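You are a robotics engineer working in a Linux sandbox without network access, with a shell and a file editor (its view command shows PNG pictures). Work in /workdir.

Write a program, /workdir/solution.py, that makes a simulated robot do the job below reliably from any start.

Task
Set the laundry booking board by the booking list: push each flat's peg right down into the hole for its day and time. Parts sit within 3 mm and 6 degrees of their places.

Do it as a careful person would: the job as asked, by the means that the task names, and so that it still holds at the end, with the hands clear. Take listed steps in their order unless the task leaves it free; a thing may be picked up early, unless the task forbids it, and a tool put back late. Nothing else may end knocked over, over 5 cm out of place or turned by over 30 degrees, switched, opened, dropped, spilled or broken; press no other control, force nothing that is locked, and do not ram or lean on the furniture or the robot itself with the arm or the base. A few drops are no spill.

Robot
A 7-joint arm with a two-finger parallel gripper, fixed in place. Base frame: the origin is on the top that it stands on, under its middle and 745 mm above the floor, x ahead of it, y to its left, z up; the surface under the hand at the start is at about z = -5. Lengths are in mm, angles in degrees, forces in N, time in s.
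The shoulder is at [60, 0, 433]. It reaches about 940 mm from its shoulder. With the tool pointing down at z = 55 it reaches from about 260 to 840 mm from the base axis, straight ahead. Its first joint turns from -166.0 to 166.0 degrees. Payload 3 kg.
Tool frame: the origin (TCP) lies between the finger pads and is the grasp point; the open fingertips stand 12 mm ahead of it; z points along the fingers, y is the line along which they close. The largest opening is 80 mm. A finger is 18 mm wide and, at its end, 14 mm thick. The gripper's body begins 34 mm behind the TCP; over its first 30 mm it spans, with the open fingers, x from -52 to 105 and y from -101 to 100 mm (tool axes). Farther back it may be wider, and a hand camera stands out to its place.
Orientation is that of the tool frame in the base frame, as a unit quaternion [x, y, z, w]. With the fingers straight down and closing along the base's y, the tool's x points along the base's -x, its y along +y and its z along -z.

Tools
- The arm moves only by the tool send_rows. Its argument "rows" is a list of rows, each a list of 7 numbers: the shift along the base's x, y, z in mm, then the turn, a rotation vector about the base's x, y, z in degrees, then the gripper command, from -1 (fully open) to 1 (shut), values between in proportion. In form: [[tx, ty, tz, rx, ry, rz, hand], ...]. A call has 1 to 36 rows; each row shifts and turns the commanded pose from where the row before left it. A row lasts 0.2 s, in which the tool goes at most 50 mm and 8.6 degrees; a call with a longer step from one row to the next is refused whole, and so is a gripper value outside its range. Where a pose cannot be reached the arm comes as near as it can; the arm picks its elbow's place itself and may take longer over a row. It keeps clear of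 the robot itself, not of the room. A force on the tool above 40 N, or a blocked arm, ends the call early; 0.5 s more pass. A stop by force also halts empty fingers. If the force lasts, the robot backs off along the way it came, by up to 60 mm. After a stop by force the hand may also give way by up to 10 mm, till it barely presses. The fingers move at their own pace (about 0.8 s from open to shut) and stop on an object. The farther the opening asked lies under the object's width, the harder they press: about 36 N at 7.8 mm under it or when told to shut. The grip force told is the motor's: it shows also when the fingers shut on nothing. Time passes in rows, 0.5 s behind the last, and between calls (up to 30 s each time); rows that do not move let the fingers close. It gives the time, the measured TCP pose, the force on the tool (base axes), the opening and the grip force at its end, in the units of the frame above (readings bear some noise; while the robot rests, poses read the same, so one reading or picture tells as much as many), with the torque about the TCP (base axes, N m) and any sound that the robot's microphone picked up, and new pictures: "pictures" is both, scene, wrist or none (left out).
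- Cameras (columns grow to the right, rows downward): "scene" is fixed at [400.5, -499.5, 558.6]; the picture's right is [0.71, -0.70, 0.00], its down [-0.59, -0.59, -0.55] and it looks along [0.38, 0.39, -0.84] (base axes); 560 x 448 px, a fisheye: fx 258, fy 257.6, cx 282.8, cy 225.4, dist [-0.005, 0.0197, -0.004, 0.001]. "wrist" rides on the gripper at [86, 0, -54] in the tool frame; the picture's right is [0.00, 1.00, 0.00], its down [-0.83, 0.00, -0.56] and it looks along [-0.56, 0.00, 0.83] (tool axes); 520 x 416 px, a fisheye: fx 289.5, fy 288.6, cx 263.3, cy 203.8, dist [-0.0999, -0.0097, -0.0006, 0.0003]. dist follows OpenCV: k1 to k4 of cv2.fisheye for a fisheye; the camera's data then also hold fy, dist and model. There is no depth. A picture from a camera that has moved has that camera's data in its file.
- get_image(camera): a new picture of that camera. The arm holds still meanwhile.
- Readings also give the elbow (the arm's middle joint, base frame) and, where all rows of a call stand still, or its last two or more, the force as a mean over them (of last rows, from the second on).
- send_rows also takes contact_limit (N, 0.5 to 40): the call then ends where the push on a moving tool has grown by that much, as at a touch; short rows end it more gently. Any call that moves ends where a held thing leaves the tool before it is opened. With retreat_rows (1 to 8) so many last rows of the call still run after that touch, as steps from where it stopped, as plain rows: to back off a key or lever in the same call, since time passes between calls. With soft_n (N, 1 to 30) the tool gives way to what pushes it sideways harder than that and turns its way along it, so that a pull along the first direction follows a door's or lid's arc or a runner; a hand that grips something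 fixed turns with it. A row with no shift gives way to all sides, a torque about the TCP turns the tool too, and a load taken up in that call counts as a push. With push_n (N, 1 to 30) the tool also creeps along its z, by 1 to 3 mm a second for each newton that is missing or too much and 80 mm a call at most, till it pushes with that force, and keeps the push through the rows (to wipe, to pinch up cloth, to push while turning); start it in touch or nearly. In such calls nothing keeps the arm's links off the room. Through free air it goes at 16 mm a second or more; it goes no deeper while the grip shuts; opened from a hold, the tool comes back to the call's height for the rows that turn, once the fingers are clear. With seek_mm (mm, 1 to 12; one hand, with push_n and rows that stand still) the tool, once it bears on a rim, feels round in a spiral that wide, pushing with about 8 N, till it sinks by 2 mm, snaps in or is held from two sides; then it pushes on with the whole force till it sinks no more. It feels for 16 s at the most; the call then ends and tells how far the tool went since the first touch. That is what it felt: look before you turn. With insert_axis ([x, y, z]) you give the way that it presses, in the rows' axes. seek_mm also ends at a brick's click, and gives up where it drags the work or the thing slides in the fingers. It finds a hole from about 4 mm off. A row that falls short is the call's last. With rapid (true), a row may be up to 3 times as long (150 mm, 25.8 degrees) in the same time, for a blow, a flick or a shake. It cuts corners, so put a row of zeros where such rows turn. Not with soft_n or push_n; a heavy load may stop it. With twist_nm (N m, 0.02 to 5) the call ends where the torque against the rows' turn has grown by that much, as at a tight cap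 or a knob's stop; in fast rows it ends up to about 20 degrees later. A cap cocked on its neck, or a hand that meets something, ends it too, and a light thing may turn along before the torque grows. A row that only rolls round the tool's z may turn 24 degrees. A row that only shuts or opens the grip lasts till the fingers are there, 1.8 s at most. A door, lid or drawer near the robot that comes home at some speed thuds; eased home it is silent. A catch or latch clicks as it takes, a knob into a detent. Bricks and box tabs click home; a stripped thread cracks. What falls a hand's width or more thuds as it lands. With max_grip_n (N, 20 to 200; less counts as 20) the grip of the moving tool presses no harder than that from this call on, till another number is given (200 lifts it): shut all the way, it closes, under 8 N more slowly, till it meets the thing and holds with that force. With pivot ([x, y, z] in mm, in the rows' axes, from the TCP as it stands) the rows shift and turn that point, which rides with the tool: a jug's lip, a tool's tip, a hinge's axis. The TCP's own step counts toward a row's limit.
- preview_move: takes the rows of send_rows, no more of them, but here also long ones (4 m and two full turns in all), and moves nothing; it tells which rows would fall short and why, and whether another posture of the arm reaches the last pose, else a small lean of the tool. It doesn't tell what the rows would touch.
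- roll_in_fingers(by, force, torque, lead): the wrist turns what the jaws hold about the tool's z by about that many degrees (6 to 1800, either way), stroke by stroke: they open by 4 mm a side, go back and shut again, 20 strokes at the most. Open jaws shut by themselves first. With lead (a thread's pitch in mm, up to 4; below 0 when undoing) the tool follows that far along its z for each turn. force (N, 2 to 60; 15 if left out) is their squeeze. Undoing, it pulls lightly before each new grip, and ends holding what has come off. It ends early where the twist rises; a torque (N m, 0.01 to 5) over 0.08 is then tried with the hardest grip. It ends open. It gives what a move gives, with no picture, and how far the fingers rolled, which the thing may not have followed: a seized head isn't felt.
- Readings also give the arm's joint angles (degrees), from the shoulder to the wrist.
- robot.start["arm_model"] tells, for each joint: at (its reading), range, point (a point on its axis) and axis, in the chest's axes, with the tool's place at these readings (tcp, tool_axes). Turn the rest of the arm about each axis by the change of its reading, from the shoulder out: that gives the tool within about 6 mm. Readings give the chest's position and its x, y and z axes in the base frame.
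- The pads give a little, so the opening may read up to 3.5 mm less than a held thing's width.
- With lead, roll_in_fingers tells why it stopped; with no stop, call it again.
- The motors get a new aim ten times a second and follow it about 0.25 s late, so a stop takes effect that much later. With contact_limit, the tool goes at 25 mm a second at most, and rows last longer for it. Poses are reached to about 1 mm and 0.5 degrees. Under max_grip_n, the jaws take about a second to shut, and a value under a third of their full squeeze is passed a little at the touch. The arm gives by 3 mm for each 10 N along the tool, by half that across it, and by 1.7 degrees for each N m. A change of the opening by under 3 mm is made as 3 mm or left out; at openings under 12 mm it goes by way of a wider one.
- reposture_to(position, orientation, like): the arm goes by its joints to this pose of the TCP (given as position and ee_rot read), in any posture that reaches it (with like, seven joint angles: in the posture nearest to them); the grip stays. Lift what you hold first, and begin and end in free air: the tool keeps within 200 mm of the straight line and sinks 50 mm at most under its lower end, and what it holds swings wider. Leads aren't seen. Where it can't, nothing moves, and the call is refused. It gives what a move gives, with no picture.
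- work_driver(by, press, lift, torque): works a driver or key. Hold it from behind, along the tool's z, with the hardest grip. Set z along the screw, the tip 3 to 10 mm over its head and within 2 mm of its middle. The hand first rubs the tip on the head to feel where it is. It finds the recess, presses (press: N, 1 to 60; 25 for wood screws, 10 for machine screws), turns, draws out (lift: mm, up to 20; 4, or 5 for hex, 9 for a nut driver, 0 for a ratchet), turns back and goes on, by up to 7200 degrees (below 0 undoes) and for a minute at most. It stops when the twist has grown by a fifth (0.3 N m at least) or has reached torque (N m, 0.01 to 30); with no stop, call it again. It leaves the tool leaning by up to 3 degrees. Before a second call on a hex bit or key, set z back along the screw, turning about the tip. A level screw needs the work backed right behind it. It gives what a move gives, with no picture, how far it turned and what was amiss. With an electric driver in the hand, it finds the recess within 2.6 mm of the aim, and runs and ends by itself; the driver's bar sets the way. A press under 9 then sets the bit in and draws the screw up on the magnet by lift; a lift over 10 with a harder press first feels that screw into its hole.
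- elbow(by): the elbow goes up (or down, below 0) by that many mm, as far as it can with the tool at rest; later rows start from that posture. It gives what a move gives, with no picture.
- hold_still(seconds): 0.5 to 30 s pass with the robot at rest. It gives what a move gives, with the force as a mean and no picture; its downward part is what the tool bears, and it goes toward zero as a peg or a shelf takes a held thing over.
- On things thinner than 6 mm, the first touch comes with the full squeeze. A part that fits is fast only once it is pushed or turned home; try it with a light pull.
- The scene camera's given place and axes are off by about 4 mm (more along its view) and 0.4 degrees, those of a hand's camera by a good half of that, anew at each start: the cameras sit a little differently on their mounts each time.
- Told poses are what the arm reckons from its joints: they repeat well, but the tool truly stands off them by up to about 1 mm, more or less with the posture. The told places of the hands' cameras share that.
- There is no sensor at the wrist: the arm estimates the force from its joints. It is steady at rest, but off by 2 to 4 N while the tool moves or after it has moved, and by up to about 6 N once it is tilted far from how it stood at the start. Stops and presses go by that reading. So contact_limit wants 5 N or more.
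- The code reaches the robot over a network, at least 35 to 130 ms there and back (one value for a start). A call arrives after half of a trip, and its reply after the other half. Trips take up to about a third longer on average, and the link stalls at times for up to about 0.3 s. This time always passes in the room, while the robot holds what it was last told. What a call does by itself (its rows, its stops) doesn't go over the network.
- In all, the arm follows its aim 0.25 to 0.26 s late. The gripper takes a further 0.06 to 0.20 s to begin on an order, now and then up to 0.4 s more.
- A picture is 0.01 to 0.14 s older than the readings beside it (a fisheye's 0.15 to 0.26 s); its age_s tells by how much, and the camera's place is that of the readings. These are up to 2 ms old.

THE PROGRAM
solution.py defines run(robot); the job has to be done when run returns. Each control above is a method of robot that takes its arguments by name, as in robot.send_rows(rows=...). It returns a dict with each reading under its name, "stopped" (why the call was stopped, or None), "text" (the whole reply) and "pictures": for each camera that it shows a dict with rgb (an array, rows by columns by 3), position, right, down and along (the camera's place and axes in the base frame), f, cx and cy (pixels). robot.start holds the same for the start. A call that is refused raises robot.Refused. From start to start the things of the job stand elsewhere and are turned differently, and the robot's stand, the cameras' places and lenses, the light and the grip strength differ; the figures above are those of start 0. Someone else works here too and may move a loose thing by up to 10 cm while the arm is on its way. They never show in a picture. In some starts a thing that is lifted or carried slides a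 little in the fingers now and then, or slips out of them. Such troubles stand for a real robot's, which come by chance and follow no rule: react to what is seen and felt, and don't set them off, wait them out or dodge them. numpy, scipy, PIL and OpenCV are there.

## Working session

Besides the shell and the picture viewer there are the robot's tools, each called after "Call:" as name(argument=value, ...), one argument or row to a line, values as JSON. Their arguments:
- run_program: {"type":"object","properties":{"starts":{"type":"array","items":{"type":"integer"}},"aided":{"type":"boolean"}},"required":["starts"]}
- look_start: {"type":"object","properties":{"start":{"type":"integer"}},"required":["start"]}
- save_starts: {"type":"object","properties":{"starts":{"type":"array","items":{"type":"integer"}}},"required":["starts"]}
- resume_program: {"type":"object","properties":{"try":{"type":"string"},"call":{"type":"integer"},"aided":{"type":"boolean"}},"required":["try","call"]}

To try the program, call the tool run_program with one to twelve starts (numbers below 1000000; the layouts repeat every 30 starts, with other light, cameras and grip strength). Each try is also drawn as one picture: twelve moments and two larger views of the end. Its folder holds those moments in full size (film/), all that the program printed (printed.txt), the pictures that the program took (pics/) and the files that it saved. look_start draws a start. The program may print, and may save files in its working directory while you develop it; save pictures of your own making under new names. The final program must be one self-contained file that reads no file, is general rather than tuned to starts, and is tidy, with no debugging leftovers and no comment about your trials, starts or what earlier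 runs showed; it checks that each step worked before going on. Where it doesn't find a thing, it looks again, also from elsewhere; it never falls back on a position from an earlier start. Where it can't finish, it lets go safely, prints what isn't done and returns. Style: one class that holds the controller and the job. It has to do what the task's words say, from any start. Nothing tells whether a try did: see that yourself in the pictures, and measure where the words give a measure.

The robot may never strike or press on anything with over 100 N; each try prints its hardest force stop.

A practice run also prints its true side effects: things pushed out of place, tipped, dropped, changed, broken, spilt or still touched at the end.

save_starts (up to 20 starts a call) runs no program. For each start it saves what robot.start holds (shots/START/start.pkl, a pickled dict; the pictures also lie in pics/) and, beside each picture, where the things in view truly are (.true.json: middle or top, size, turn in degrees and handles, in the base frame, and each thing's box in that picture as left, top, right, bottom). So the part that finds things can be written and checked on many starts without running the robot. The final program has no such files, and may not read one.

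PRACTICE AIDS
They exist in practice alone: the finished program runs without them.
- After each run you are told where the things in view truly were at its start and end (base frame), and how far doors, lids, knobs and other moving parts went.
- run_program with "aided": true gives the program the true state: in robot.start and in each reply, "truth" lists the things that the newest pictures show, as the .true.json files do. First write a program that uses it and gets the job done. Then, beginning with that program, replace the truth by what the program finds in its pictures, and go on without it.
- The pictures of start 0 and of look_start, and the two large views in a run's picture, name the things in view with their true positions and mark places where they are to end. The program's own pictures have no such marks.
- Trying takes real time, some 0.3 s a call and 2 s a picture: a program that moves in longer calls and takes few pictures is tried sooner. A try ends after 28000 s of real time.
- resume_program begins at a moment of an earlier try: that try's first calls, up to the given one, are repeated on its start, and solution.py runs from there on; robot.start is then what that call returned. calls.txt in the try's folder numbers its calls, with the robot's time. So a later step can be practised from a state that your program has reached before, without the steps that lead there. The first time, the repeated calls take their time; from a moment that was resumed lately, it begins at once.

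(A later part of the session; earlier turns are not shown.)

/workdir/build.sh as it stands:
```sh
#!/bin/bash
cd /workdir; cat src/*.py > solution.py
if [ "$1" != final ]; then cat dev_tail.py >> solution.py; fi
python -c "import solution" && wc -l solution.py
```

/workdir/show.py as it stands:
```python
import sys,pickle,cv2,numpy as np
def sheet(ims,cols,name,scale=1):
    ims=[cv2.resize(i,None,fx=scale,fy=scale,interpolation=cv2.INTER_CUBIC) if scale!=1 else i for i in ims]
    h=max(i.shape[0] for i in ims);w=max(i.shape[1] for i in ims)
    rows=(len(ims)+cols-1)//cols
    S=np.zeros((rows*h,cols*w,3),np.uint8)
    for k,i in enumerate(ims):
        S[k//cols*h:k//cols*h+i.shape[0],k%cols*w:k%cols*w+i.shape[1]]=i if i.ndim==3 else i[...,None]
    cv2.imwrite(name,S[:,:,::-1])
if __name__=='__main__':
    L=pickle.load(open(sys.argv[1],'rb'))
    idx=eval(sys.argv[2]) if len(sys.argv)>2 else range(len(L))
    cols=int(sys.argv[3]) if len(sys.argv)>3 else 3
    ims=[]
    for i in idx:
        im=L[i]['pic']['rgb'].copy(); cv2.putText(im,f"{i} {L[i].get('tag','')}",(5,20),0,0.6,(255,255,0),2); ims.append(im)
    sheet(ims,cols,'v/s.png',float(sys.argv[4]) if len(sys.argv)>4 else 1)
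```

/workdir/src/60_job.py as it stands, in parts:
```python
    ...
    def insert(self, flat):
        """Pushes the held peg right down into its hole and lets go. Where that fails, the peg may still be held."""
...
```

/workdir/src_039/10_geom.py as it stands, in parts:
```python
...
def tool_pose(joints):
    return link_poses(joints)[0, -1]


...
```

View /workdir/runs/044_start2289/film.png

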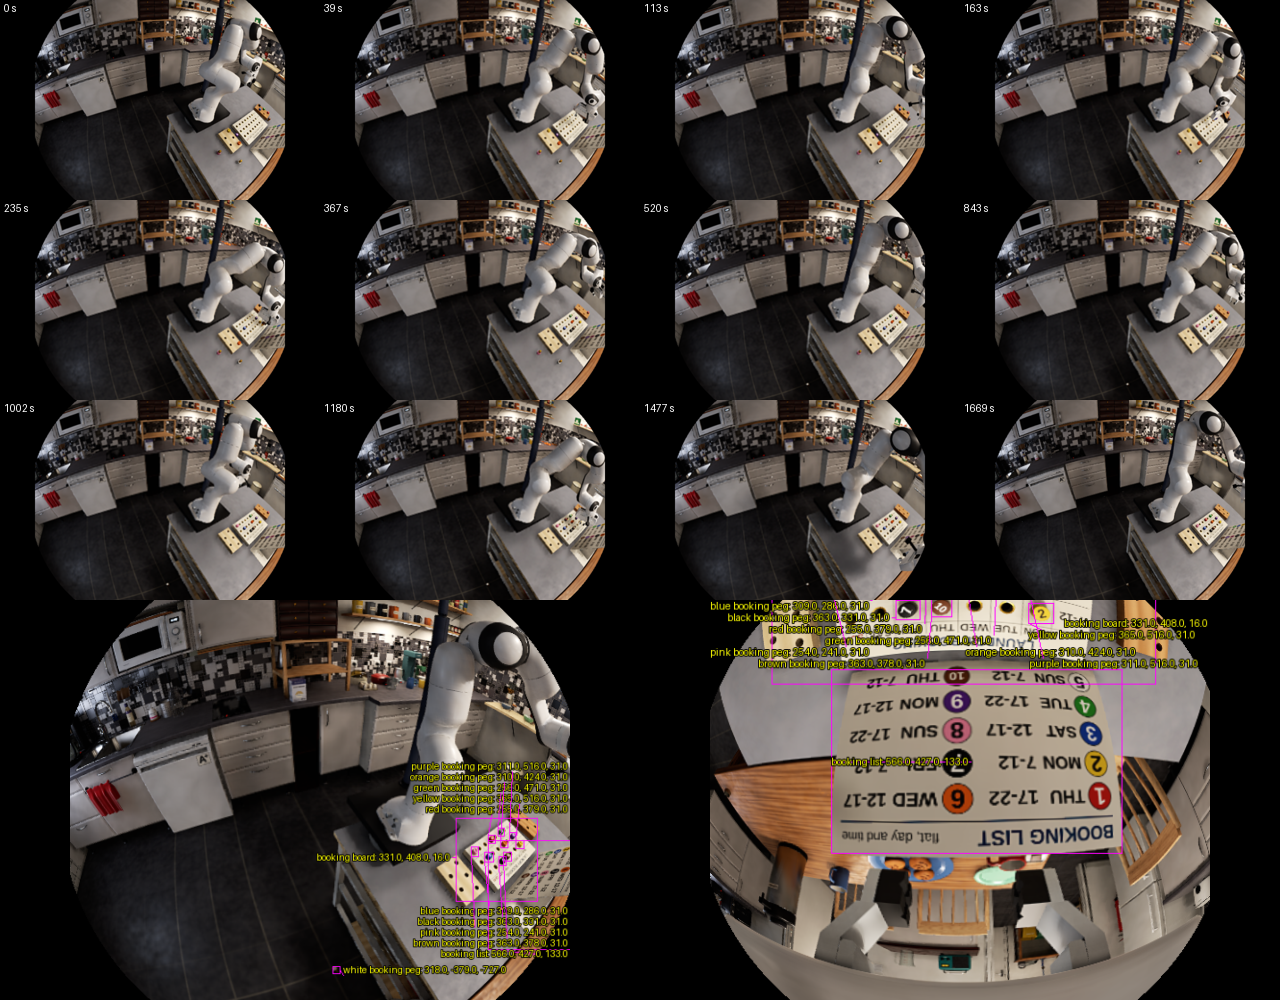

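```bash
cd /workdir; cat > shp.py <<'E'
import sys,glob,cv2,json,numpy as np
from show import sheet
d=sys.argv[1]; t0,t1=map(float,sys.argv[2:4]); cols=int(sys.argv[4]); sc=float(sys.argv[5])
C=[l.split() for l in open(d+'/calls.txt')]; T=[(c[0],float(c[1])) for c in C if c[3]=='get_image']
P=sorted(glob.glob(d+'/pics/*_wrist.png'),key=lambda p:int(p.split('/')[-1].split('_')[0]))[1:]
print(len(T),len(P)); ims=[]
for (n,t),p in zip(T,P):
    if t0<=t<=t1:
        im=cv2.imread(p)[:,:,::-1].copy(); cv2.putText(im,f"{n} {t:.0f}s",(5,30),0,1,(255,255,0),2); ims.append(im); print(n,t,p.split('/')[-1],json.load(open(p[:-3]+'json'))['position'])
sheet(ims,cols,'v/s.png',sc)
E
python shp.py runs/044_start2289 235 372 5 0.62
```

```text
223 223
148 236.6 174_wrist.png [365.4, 306.8, 174.3]
153 244.7 179_wrist.png [363.3, 306.1, 172.8]
159 254.2 186_wrist.png [461.0, 132.4, 156.9]
164 260.7 191_wrist.png [460.6, 132.2, 157.1]
167 265.1 195_wrist.png [396.2, 425.4, 161.0]
172 274.1 200_wrist.png [395.8, 425.5, 159.2]
178 286.3 207_wrist.png [346.4, 812.4, 173.4]
183 293.0 212_wrist.png [345.7, 812.7, 173.6]
188 299.0 218_wrist.png [302.6, 527.9, 177.9]
193 307.1 223_wrist.png [302.1, 526.4, 176.2]
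199 316.0 230_wrist.png [298.1, 806.5, 156.9]
204 322.7 235_wrist.png [298.3, 806.5, 157.4]
210 329.7 242_wrist.png [378.7, 248.2, 161.2]
215 337.5 247_wrist.png [377.2, 247.2, 158.5]
221 351.9 254_wrist.png [408.5, 804.4, 183.0]
228 360.6 261_wrist.png [475.1, 809.7, 369.8]
231 364.1 264_wrist.png [270.6, 815.9, 369.2]
234 368.1 268_wrist.png [357.8, 601.7, 368.9]
237 371.9 271_wrist.png [131.9, 457.4, 356.5]
```

View /workdir/v/s.png

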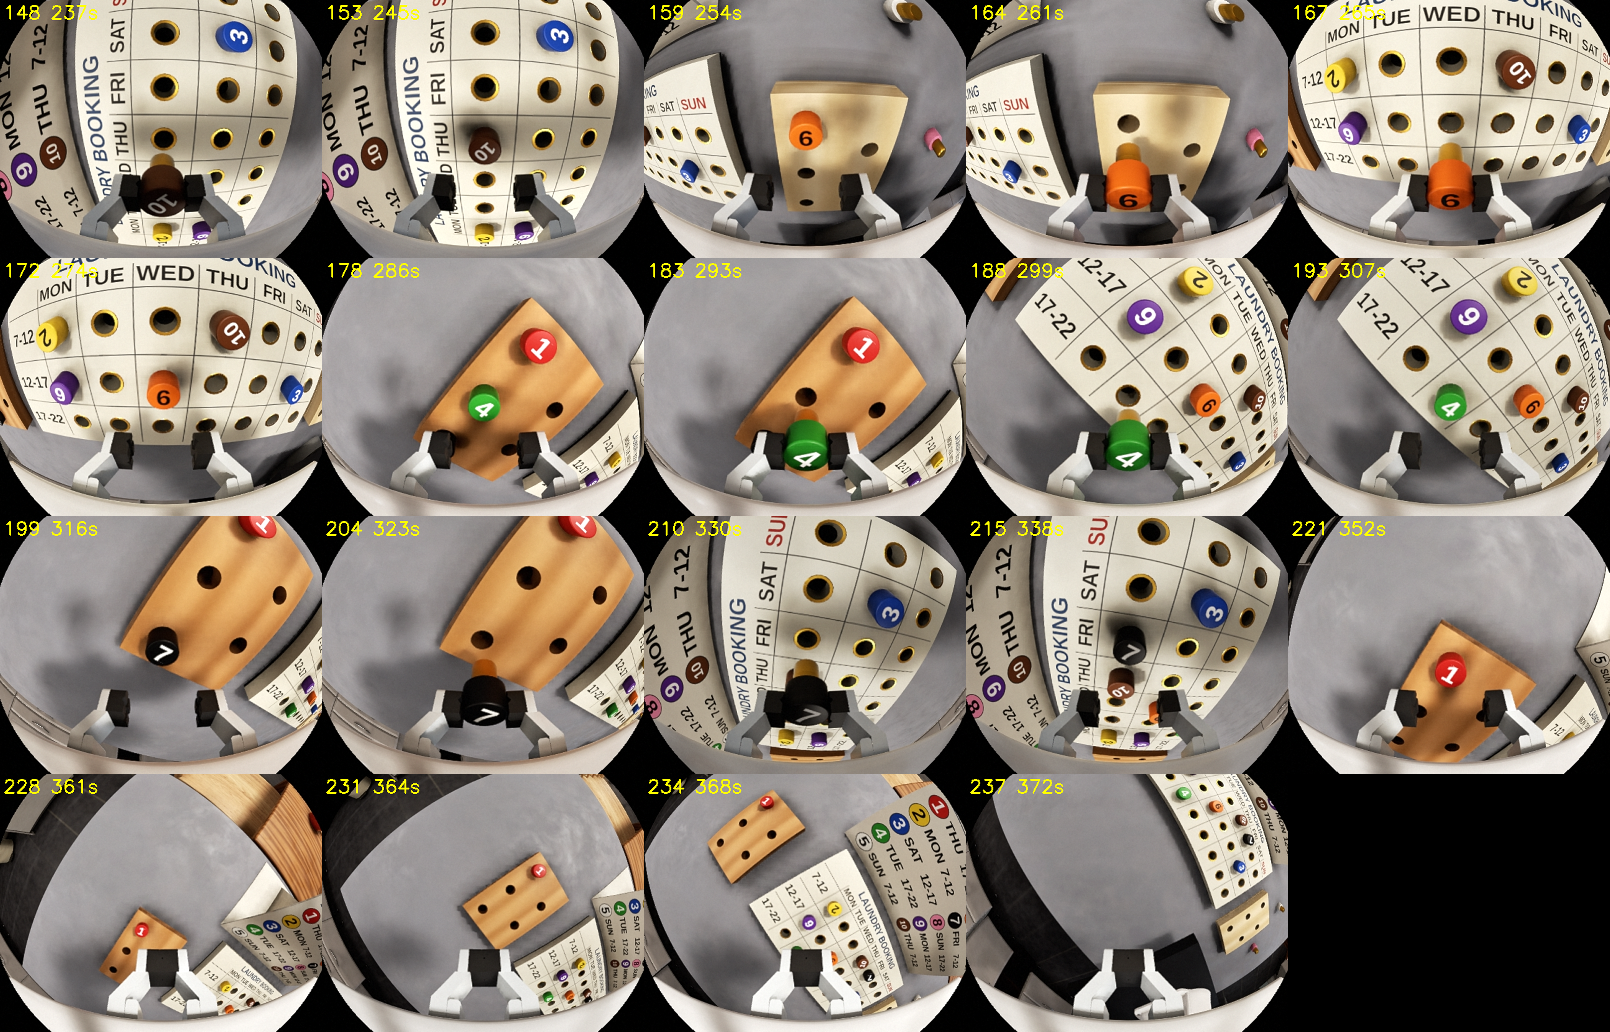

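```bash
cd /workdir; python shp.py runs/044_start2289 385 560 5 0.62
```

```text
223 223
251 388.3 286_wrist.png [313.8, 380.0, 369.1]
254 421.9 290_wrist.png [488.8, 48.8, 219.3]
258 426.7 294_wrist.png [500.7, 43.8, 192.8]
263 433.2 299_wrist.png [500.1, 46.3, 193.3]
272 444.8 309_wrist.png [629.7, 3.7, 67.3]
277 451.2 314_wrist.png [629.4, 4.2, 81.7]
285 460.9 322_wrist.png [509.5, 50.1, 222.1]
293 471.1 331_wrist.png [520.3, 46.1, 175.6]
298 477.8 336_wrist.png [521.1, 45.8, 174.7]
307 489.1 345_wrist.png [430.5, 60.2, 369.2]
311 492.9 350_wrist.png [217.0, 38.4, 369.1]
313 494.9 352_wrist.png [311.6, 145.2, 369.1]
317 501.0 356_wrist.png [87.1, 440.1, 369.5]
321 506.0 360_wrist.png [370.3, 624.9, 369.4]
324 510.4 363_wrist.png [243.7, 825.2, 369.2]
326 512.1 365_wrist.png [435.7, 750.6, 369.4]
330 517.4 369_wrist.png [313.3, 378.5, 368.7]
333 520.8 373_wrist.png [306.9, 409.7, 429.2]
338 556.8 379_wrist.png [444.5, 760.5, 318.8]
341 559.3 382_wrist.png [224.5, 750.1, 319.7]
```

View /workdir/v/s.png

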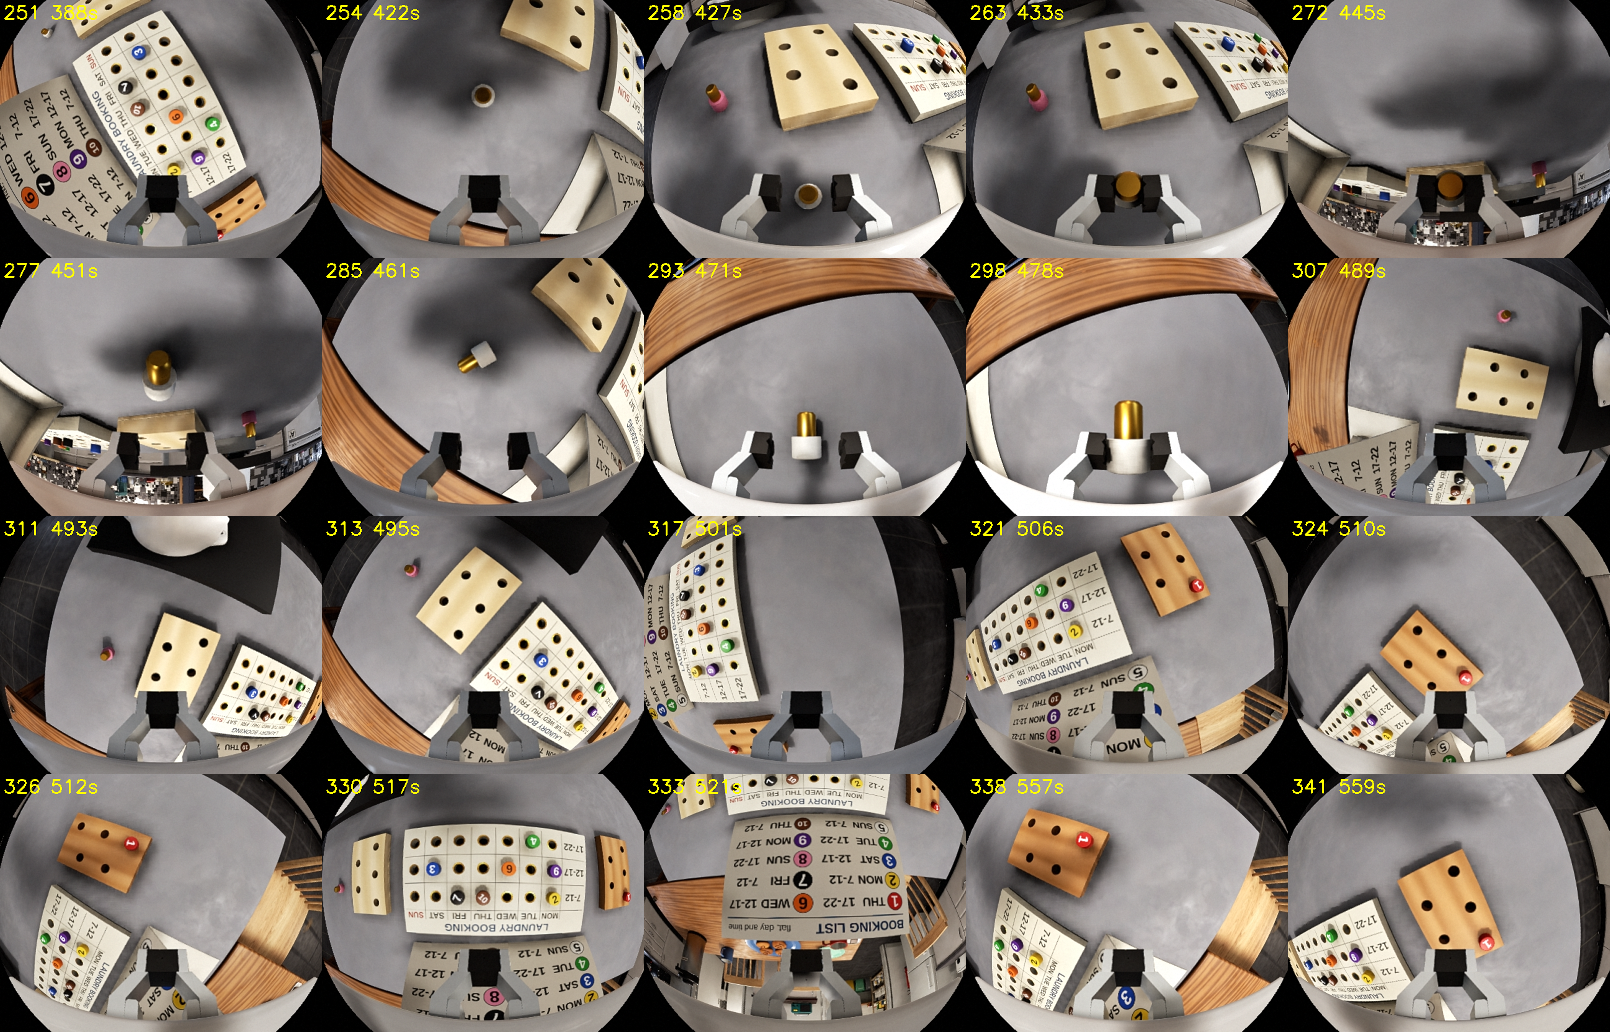

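```bash
cd /workdir; sed -n '293,308p' runs/044_start2289/calls.txt; cp solution.py final_043.py; cat > solution.py <<'E'
def run(robot):
    s = robot.start
    print(s["text"][:900])
E
```

```text
293 471.1 s get_image
294 472.2 s send_rows
295 475.2 s send_rows
296 476.4 s send_rows
297 477.7 s send_rows
298 477.8 s get_image
299 479.9 s reposture_to
300 481.2 s reposture_to
301 482.6 s reposture_to
302 484.2 s reposture_to
303 485.0 s send_rows
304 486.5 s reposture_to
305 487.8 s reposture_to
306 489.0 s reposture_to
307 489.1 s get_image
308 490.6 s reposture_to
```

Call:
resume_program(
  try="runs/044_start2289",
  call=302,
)

```text
start 2289: the program ran to its end; ended at 484 s after 0 calls; force stops 0; side effects: booking white on the floor; picture: runs/045_start2289/film.png
truly, at the start (base frame, mm): booking board middle [331.0, 408.0, 16.0], turned -91.0 degrees; red booking peg middle [359.0, 765.0, 29.0], turned -85.0 degrees; yellow booking peg middle [245.0, 132.0, 29.0], turned -90.0 degrees; blue booking peg middle [267.0, 693.0, 29.0], turned -85.0 degrees; green booking peg middle [294.0, 760.0, 29.0], turned -85.0 degrees; white booking peg middle [486.0, 48.0, 21.0], turned -65.0 degrees; orange booking peg middle [375.0, 132.0, 29.0], turned -90.0 degrees; black booking peg middle [230.0, 754.0, 29.0], turned -85.0 degrees; pink booking peg middle [337.0, -43.0, 21.0], turned -9.0 degrees; purple booking peg middle [311.0, 174.0, 21.0], turned -56.0 degrees; brown booking peg middle [416.0, 705.0, 21.0], turned 134.0 degrees; brown peg block middle [297.0, 728.0, 15.0], turned -85.0 degrees
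truly, at the end (base frame, mm): booking board middle [331.0, 408.0, 16.0], turned -91.0 degrees; yellow booking peg middle [365.0, 516.0, 31.0], turned 115.0 degrees; blue booking peg middle [309.0, 286.0, 31.0], turned -94.0 degrees; green booking peg middle [256.0, 471.0, 31.0], turned -80.0 degrees; white booking peg middle [415.0, -151.0, 13.0], turned 56.0 degrees; orange booking peg middle [310.0, 424.0, 31.0], turned -90.0 degrees; black booking peg middle [363.0, 331.0, 31.0], turned 158.0 degrees; pink booking peg middle [337.0, -43.0, 21.0], turned -9.0 degrees; purple booking peg middle [311.0, 516.0, 31.0], turned -96.0 degrees; brown booking peg middle [363.0, 378.0, 31.0], turned 44.0 degrees; beige peg block middle [310.0, 100.0, 15.0], turned -90.0 degrees
time_s: 484.2
position: [502.1, -50.2, 75.0]
ee_rot: [0.888, -0.222, -0.03, 0.401]
ft_force: [0.6, -2.7, -1.6]
torque: [0.1, -0.06, -0.06]
width: 0.0
grip_force: 25.9
joint angles: [6.8, 39.7, -0.5, 124.5, -54.2, 55.2, -97.9]
elbow: [324.1, 31.1, 624.0]
chest position: [0.1, -0.2, 433.0]
chest axes: [[1.0, 0.0, 0.0], [0.0, 1.0, 0.0], [0.0, 0.0, 1.0]]
stopped: the held thing left the tool; the commanded pose is now the measured one
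```

```bash
cd /workdir; cp final_043.py solution.py; cat > u40.py <<'E'
import glob,re,pickle,os,numpy as np
from solution import tool_pose
R=[]
for f in sorted(glob.glob('runs/0[234]*/log.txt')):
    run=f[5:-8]
    if not os.path.exists(f[:-7]+'calls.pkl'): continue
    C=pickle.load(open(f[:-7]+'calls.pkl','rb'))
    T=open(f).read().split('\n')
    for i,l in enumerate(T):
        m=re.search(r'! (\d+) (\w+) .*held thing left.*?\[(.*?)\]',l)
        if not m: continue
        c=C[int(m[1])-1]; at=np.array(m[3].split(),float)
        flat=next((re.search(r'bring_home:(\w+)',x)[1] for x in T[i:] if 'bring_home:' in x),None)
        p=next((re.search(r'peg\[(.*?)\]\[(.*?)\]',x) for x in T[i:] if x.startswith(f'      {flat} peg')),None)
        if p is None: continue
        pos=np.array(p[1].split(),float); ax=np.array(p[2].split(),float)
        prev=tool_pose(np.array(c[2]))[:3,3]
        leg=np.linalg.norm((np.array(c[1]['position'])-prev)[:2]) if m[2]=='reposture_to' else 0
        R.append((m[2][:4],round(leg),round(at[2]),round(np.linalg.norm((pos-at)[:2])),int(ax[2]),run,flat))
for r in sorted(R,key=lambda r:(r[0],r[1])): 
    if r[0]=='repo' or r[3]>40: print(*r)
for k in ('send','repo'):
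    d=[r[3] for r in R if r[0]==k]; print(k,len(d),np.percentile(d,[50,75,90,95,100]))
E
python u40.py; python - <<'E'
import pickle,numpy as np,sys
sys.path.insert(0,'/workdir')
from solution import tool_pose
C=pickle.load(open('/workdir/runs/040_start1087/calls.pkl','rb'))
X=[]
for a,c in zip(C,C[1:]):
    if c[0]=='reposture_to' and c[3] is not None and a[3] is not None and c[9]-a[9]<0.05:
        X.append((np.abs(np.array(c[3])-c[2]).max(),np.linalg.norm(np.array(c[4])-a[4]),c[7]-a[7]))
X=np.array(sorted(X)); print(np.round(X[::len(X)//22],1))
E
```

```text
repo 1 70 195 0 024_start91 purple
repo 1 160 109 -100 036_start1009 pink
repo 2 72 30 -100 040_start1087 blue
repo 3 84 53 0 039_start1083 red
repo 4 67 45 0 039_start1083 red
repo 8 56 31 0 025_start125 white
repo 8 87 79 -100 029_start440 white
repo 9 69 64 0 036_start440 pink
repo 10 61 24 0 038_start1095 black
repo 10 101 96 -100 039_start1083 red
repo 11 62 39 -100 024_start91 orange
repo 11 70 65 -100 026_start137 green
repo 16 56 48 -100 040_start1087 white
repo 19 66 46 0 025_start125 white
repo 19 57 46 0 027_start186 brown
repo 24 56 69 0 025_start127 yellow
repo 41 82 27 0 027_start186 yellow
repo 42 71 233 -100 023_start85 orange
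repo 62 69 741 0 027_start216 yellow
repo 97 98 17 100 039_start1070 black
repo 132 87 90 0 039_start1083 red
repo 139 100 53 0 040_start1070 green
repo 149 100 36 0 026_start137 orange
repo 161 100 27 45 027_start186 purple
repo 163 90 77 0 026_start140 pink
repo 164 93 123 0 036_start1009 pink
repo 194 100 73 100 027_start186 purple
repo 221 102 19 0 040_start1087 red
send 0 71 41 0 023_start63 pink
send 0 67 54 0 024_start91 purple
send 0 85 49 0 024_start91 orange
send 0 71 54 0 026_start137 green
send 0 88 50 0 036_start1009 pink
send 0 88 54 0 036_start1009 pink
send 0 87 69 0 036_start1117 black
send 0 100 53 0 040_start1070 green
send 0 88 89 0 040_start1087 black
send 31 [12.  45.  54.  61.5 89. ]
repo 28 [ 53.    81.75 144.6  219.7  741.  ]
[[  0.9   0.5   0.9]
 [ 13.6  98.8   1.1]
 [ 14.9 141.7   1.2]
 [ 16.2  30.9   1.1]
 [ 16.7 126.8   1.4]
 [ 17.6  75.6   1.1]
 [ 18.4  23.1   1.2]
 [ 18.8  45.8   1.2]
 [ 19.3  26.6   1.2]
 [ 19.8  36.    1.2]
 [ 20.3  28.8   1.2]
 [ 20.8  10.4   1.2]
 [ 21.3   9.7   1.3]
 [ 21.7  24.9   1.2]
 [ 22.1  21.9   1.3]
 [ 22.5  70.7   1.2]
 [ 22.7  27.    1.3]
 [ 22.9  15.7   1.3]
 [ 23.2   9.1   1.3]
 [ 23.3  38.5   1.3]
 [ 23.5  19.4   1.3]
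 [ 23.7  26.8   1.3]
 [ 24.   66.2   1.3]]
```

```bash
cd /workdir; ./build.sh
```

```text
1915 solution.py
```

Call:
run_program(
  starts=[2258],
)

```text
start 2258: the program ran to its end; ended at 526 s after 321 calls; force stops 0; side effects: none; picture: runs/046_start2258/film.png
truly, at the start (base frame, mm): booking board middle [522.0, 152.0, 11.0], turned 138.0 degrees; red booking peg middle [727.0, -155.0, 16.0], turned -18.0 degrees; yellow booking peg middle [430.0, 401.0, 16.0], turned 11.0 degrees; blue booking peg middle [736.0, 4.0, 24.0], turned 135.0 degrees; green booking peg middle [758.0, -65.0, 24.0], turned 135.0 degrees; white booking peg middle [236.0, 361.0, 24.0], turned 132.0 degrees; orange booking peg middle [255.0, 291.0, 24.0], turned 132.0 degrees; black booking peg middle [852.0, -7.0, 16.0], turned 94.0 degrees; pink booking peg middle [286.0, 404.0, 24.0], turned 132.0 degrees; purple booking peg middle [303.0, 335.0, 24.0], turned 132.0 degrees; brown booking peg middle [689.0, -43.0, 24.0], turned 135.0 degrees; booking list middle [354.0, -28.0, 128.0], turned 134.0 degrees; brown peg block middle [735.0, -42.0, 10.0], turned 135.0 degrees
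truly, at the end (base frame, mm): booking board middle [522.0, 152.0, 11.0], turned 138.0 degrees; red booking peg middle [551.0, 229.0, 26.0], turned 18.0 degrees; yellow booking peg middle [580.0, 55.0, 26.0], turned -25.0 degrees; blue booking peg middle [447.0, 250.0, 26.0], turned 163.0 degrees; green booking peg middle [619.0, 166.0, 26.0], turned 180.0 degrees; white booking peg middle [376.0, 241.0, 26.0], turned 87.0 degrees; orange booking peg middle [549.0, 157.0, 26.0], turned 61.0 degrees; black booking peg middle [444.0, 179.0, 26.0], turned 95.0 degrees; pink booking peg middle [449.0, 320.0, 26.0], turned 89.0 degrees; purple booking peg middle [617.0, 96.0, 26.0], turned 87.0 degrees; brown booking peg middle [478.0, 149.0, 26.0], turned 149.0 degrees; booking list middle [354.0, -28.0, 128.0], turned 134.0 degrees
The board is set by the list.
maxrss 325 cpu 164.353412063 pictures 74 failures {'red': 1} surveys 3 events {'send:stopped in row 4: the held thi': 1}
```

```bash
cd /workdir && ./build.sh final && cmp solution.py final_043.py && echo same && wc -l solution.py && ls runs | tail -30
```

```text
1823 solution.py
same
1823 solution.py
039_start1070
039_start1075
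039_start1083
040_start1007
040_start1017
040_start1032
040_start1070
040_start1087
040_start1105
040_start1112
041_start1070
042_start1070
043_start2010
043_start2041
043_start2072
043_start2103
043_start2134
043_start2165
043_start2196
043_start2227
044_start2258
044_start2289
044_start2320
044_start2351
044_start2382
044_start2413
044_start2444
044_start2475
045_start2289
046_start2258
```

```bash
cd /workdir && cat src/60_job.py
```

```text
    # ------------------------------------------------------------------------------------------ picking

    def seat(self, flat):
        """Where the middle of a flat's peg's head is when it is right down in its hole."""
        return to_world(self.board, HOLES[self.holes[flat]] + HEAD_HALF * UP)

    def seated(self):
        return [flat for flat, peg in self.pegs.items()
                if np.linalg.norm(peg.place - self.seat(flat)) < 4 and peg.axis[2] > 0.99]

    def approach_gap(self, grips, openings):
        """The least room that the open hand has on its way down to each of these grasps."""
        grips, openings = np.array(grips), np.array(openings)
        gaps = self.hand_gap(grips, openings, part=slice(-len(HAND_BODY)))
        for height in (0, 10, 24):
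            free = gaps > 0
            if free.any():
                above = [shifted(grip, height * UP) for grip in grips[free]]
                gaps[free] = np.minimum(gaps[free], self.hand_gap(above, openings[free]))
        return gaps

    def plan_pick(self, flat):
        """The grasps of a peg that the room about it and the arm allow, best first."""
        peg, found = self.pegs[flat], []
        grasps = square_grasps(peg) + (skew_grasps(peg) if abs(peg.axis[2]) < 0.2 else [])
        grasps.sort(key=lambda grasp: grasp.cost)
        for first in range(0, len(grasps), 60):
            group, options, spares = grasps[first:first + 60], [], np.array([14, 9, 6])
            if found and found[0].cost < group[0].cost + 30:
                break
            grips, widths = [grasp.grip for grasp in group], np.array([grasp.width for grasp in group])
            gaps = np.array([self.approach_gap(grips, widths + spare) for spare in spares])
            for grasp, gap, spare in zip(group, gaps.max(0), spares[gaps.argmax(0)]):
                if gap > 1.2:
                    cost = grasp.cost + 60 / gap + 160 / gap ** 3 + 6 * self.failures[flat] * self.random.random()
                    options.append(changed(grasp, cost=cost, gap=gap, opening=grasp.width + spare,
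                                           pose=shifted(grasp.grip, HOVER * UP), descent=HOVER))
            found = sorted(found + self.ranked(options), key=lambda option: option.cost)
        return found

    def pick(self, flat):
        """Takes a peg and lifts it. Returns whether it is in the fingers."""
        if self.pegs[flat].axis[2] < 0.97 or self.failures[flat]:
            view = self.look_at(self.pegs[flat].place, 210)
            if view is not None and not self.confirm(flat, view):
                return False
        planned, grasp = self.pegs[flat], self.go_to_best(self.plan_pick(flat))
        if grasp is None:
            return False
        self.set_opening(grasp.opening)
        view = self.picture()
        in_view = in_sight(view, peg_points(planned), self.solids).mean() > 0.45 or planned.axis[2] > 0.97
        if in_view and not self.confirm(flat, view):
            return False
        peg = self.pegs[flat]
        turn = flat_pose(0, 0, 0, 0 if abs(peg.axis[2]) > 0.97 else bearing(peg.axis) - bearing(planned.axis))
        grip = shifted(turn @ shifted(grasp.grip, -planned.place), peg.place)
        if angle_between(peg.axis, planned.axis) > 12 or np.linalg.norm(peg.place - planned.place) > 12 \
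                or self.approach_gap([grip], [grasp.opening])[0] < min(grasp.gap - 1, 2):
            return False
        self.glide([(shifted(grip, (HOVER - 6) * UP), 50)])
        if self.glide([(shifted(grip, 8 * UP), 25), (grip, 15)], contact_limit=TOUCH):
            self.set_opening(0)
            if self.holds_something() and (not is_square(grasp.load) or abs(self.opening - grasp.width) < 4.5):
                self.load, self.grasp = grasp.load, grasp
                del self.pegs[flat]
                self.rise()
                return self.check_load(flat, GRASPED) is not None
            self.set_opening(grasp.opening)
        self.rise(max(grip[2, 3] + HOVER - self.pose[2, 3], 1))
        self.in_doubt = True
        return False

    # ------------------------------------------------------------------------------------------ setting down

    def free_spots(self, count=10):
        """Spots of bare table within easy reach, the nearest and roomiest first, each with a cost."""
        points = plane_points(self.map, MAP_X[::5], MAP_Y[::5]).reshape(-1, 3) * [1, 1, 0] + self.table_z * UP
        room = np.minimum(self.distances(points + 140 * UP) - 45, -self.beyond_table(points) - 45)
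        for pose, size in self.boxes + [(self.list, LIST_SIZE)]:
            room = np.minimum(room, box_distance(points, pose, size))
        for peg in self.pegs.values():
            room = np.minimum(room, np.linalg.norm((points - peg.place)[:, :2], axis=1) - 25)
        room = np.minimum(room, stand_distance(points + 88 * UP))
        reach = np.linalg.norm((points - SHOULDER)[:, :2], axis=1)
        cost = (0.04 * np.linalg.norm((points - self.pose[:3, 3])[:, :2], axis=1) + 0.4 * np.maximum(100 - room, 0)
                + 0.12 * np.maximum(np.abs(reach - 470) - 70, 0) + 0.1 * np.maximum(170 + self.beyond_table(points), 0))
        spots = []
        for k in np.argsort(cost):
            if room[k] > 50 and all(np.linalg.norm(points[k] - spot) > 70 for spot, _ in spots):
                spots.append((points[k], cost[k]))
            if len(spots) == count:
                break
        return spots

    def plan_rest(self):
        """Where and how the held peg can be set on the table so that it is easy to take again, best first."""
        opening, spots = self.opening + 12, self.free_spots()
        for way in ways_down(self.load, opening):
            options = []
            for (spot, cost), yaw in itertools.product(spots, range(0, 360, 20)):
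                grip = shifted(rest_pose(self.load, yaw, way.lean), spot)
                options.append(SimpleNamespace(grip=grip, yaw=yaw, spot=spot, lean=way.lean, cost=cost,
                                               pose=shifted(grip, 40 * UP), descent=40.0))
            raised = [shifted(option.grip, 6 * UP) for option in options]
            options = [option for option, gap in zip(options, self.hand_gap(raised, opening)) if gap > 7.4]
            options = [option for option in self.ranked(options) if self.easy_to_take(carried(option.grip, self.load))]
            if options:
                return options
        return []

    def easy_to_take(self, peg):
        if abs(peg.axis[2]) > 0.7:
            return True
        for yaw, tilt in ((bearing(-peg.axis), 51), (bearing(peg.axis), -32)):
            grip = make_pose(peg.place + 9 * UP, tool_axes(yaw, tilt))
            if self.hand_gap([grip], 44)[0] > 4 and self.best_posture(shifted(grip, HOVER * UP), HOVER) is not None:
                return True
        return False

    def set_down(self, flat):
        """Sets the held peg on bare table, as near to upright as the grasp allows, and finds it there."""
        for _ in range(3):
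            rest = self.go_to_best(self.plan_rest())
            if self.check_load(flat, CARRIED) is None:
                return
            if rest is not None and any(way.lean == rest.lean for way in ways_down(self.load, self.opening + 12)):
                break
        else:
            self.leave_safely()
            return
        grip = shifted(rest_pose(self.load, rest.yaw, rest.lean), rest.spot)
        self.glide([(shifted(grip, 30 * UP), 50)])
        self.glide([(shifted(grip, 4 * UP), 25), (shifted(grip, -0.6 * UP), 6)], contact_limit=TOUCH)
        self.let_go(flat, 12)

    def let_go(self, flat, by):
        """Opens the fingers, takes the hand off the peg, and looks whether the peg has stayed."""
        peg = carried(self.pose, self.load)
        self.set_opening(max(self.opening, self.grasp.width) + by)
        self.load = None
        self.rise()
        self.pegs[flat] = self.settled(peg)
        self.confirm(flat, self.picture())

    def leave_safely(self):
        """Puts a peg that is still held back where it was taken, and takes the hand up."""
        if self.load is not None and self.holds_something():
            self.go_to_best([self.grasp])
            drop = self.pose[2, 3] - self.grasp.grip[2, 3]
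            self.glide([(shifted(self.pose, -drop * UP), 20)], contact_limit=TOUCH)
            self.set_opening(self.opening + 9)
        self.load, self.in_doubt = None, True
        self.rise(max(self.table_z + 130 - self.pose[2, 3], 1))

    # ------------------------------------------------------------------------------------------ pushing in

    def plan_insertion(self, flat):
        hole, options = self.seat(flat) - HEAD_HALF * UP, []
        for yaw in range(0, 360, 10):
            grip = shifted(rest_pose(self.load, yaw, 0), hole - STEM_LENGTH * UP)
            camera = to_local(self.board, to_world(grip, [55, 0, 0]))
            in_view = (np.linalg.norm((HOLES - camera)[:, :2], axis=1) < 80).sum()
            gap = self.hand_gap([shifted(grip, 5 * UP), grip], self.opening + 9)
            if gap[1] > 0.5 and gap[0] > 2.5:
                options.append(SimpleNamespace(yaw=yaw, cost=40 / gap[0] + 12 / (1 + in_view),
                                               pose=shifted(grip, (HOVER + 2) * UP), descent=HOVER + 2))
        return self.ranked(options)

    def depth(self):
        """How far the held peg's stem reaches under the board's top."""
        return self.board[2, 3] + BOARD_SIZE[2] + HEAD_HALF + STEM_LENGTH - carried(self.pose, self.load).place[2]

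    def push_home(self):
        """Presses a peg on that has not come right down, feeling for the hole if it bears on the rim.

        Returns whether it went in.
        """
        for _ in range(4):
            before = self.depth()
            if before > STEM_LENGTH - 1.5:
                break
            feel = {"seek_mm": 5} if before < 4 else {}
            self.state = self.robot.send_rows(rows=[[0, 0, 0, 0, 0, 0, self.fingers]] * 8, push_n=PUSH,
                                              insert_axis=[0, 0, -1], **feel)
            if not self.holds_something() or self.depth() < before + 1:
                break
        return self.depth() > STEM_LENGTH / 2

    def insert(self, flat):
        """Pushes the held peg right down into its hole and lets go. Where that fails, the peg may still be held."""
        for _ in range(3):
            above = self.go_to_best(self.plan_insertion(flat)) if fits_hole(self.load) else None
            view = self.check_load(flat, CARRIED)
            if view is None or above is None or not fits_hole(self.load):
                return
            board, _, count = fit_board([view], self.board, self.mount, 5)
            hole = to_world(board, HOLES[self.holes[flat]])
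            if count < 2 or (in_sight(view, circle(hole, UP, 20, 16), []).all()
                             and self.holes[flat] not in spot_holes(view, board, 3)[0]):
                self.in_doubt = True
                return
            entry = shifted(rest_pose(self.load, above.yaw, 0), hole)
            self.glide([(shifted(entry, 24 * UP), 50)])
            legs = ((-2, 25), (5, 8), (STEM_LENGTH - 3, 20), (STEM_LENGTH + 4, 8))
            self.glide([(shifted(entry, -depth * UP), speed) for depth, speed in legs], contact_limit=TOUCH)
            if not self.holds_something() or (self.depth() > -4 and self.push_home()):
                self.let_go(flat, 9)
                return
            self.rise(self.depth() + 35)
        self.in_doubt = True

    # ------------------------------------------------------------------------------------------ the job

    def hole_is_free(self, flat):
        others = [peg for other, peg in self.pegs.items() if other != flat]
        return all(np.linalg.norm((peg.place - self.seat(flat))[:2]) > 36 for peg in others)

    def next_flat(self):
        """The flat whose peg is to be moved next: one that can be taken and will not be in the way of another."""
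        waiting = [flat for flat in self.pegs if flat not in self.seated() and self.failures[flat] < MOST_FAILURES]
        fallen = [flat for flat in waiting if self.pegs[flat].axis[2] < 0.97]

        def lateness(flat):
            others = [self.pegs[other] for other in fallen if other != flat]
            hinders = any(np.linalg.norm(peg.place - self.seat(flat)) < 130 for peg in others)
            return (self.failures[flat] + 2 * (not self.hole_is_free(flat)) + 0.5 * hinders + 0.25 * (flat in fallen)
                    + 1e-4 * np.linalg.norm(self.pegs[flat].place - self.pose[:3, 3]))

        return next((flat for flat in sorted(waiting, key=lateness) if self.plan_pick(flat)), None)

    def bring_home(self, flat):
        """Turns a peg upright step by step and pushes it into its hole. Returns whether it is there."""
        for _ in range(5):
            if not self.pick(flat):
                return False
            ready = fits_hole(self.load)
            if ready and self.hole_is_free(flat):
                self.insert(flat)
            if self.load is not None:
                self.set_down(flat)
            if ready or self.in_doubt:
                break
        return flat in self.seated()

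    def get_ready(self):
        """Finds the board and the list, measures the board, and reads the list."""
        pictures = self.state["pictures"]
        views = [make_view(pictures["scene"]), make_view(pictures["wrist"], self.pose, self.opening, self.mount)]
        self.rise(max(370 - self.pose[2, 3], 1))
        overview = self.find_board(views)
        list_view = self.find_list()
        self.unknown = 70.0
        self.read_list(list_view, self.calibrate([overview, list_view]))
        self.grey = table_colour(overview, self.board)

    def set_board(self):
        """Moves pegs until a look over the table shows them all in their holes, or three looks show nothing to do."""
        looks = 0
        for _ in range(160):
            flat = None if self.in_doubt else self.next_flat()
            if flat is not None:
                looks = 0
                if not self.bring_home(flat):
                    self.failures[flat] += 1
            elif looks == 3 or (looks and len(self.seated()) == len(FLATS)):
                return
            else:
                elusive = any(self.failures[flat] > 2 for flat in FLATS if flat not in self.pegs)
                self.survey(thorough=looks > 0 or elusive)
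                looks += 1
                self.in_doubt = looks < 3 and (len(self.pegs) < len(FLATS) or len(self.blocks) < BLOCK_COUNT)

    def run(self):
        try:
            self.get_ready()
            self.set_board()
        except Exception as trouble:  # whatever it is, the hand has to let go and get clear
            print("Stopped:", trouble)
        self.leave_safely()
        left = ", ".join(flat for flat in FLATS if flat not in self.seated())
        print(f"Not done: these pegs are not in their holes: {left}" if left else "The board is set by the list.")


def run(robot):
    BookingJob(robot).run()
```

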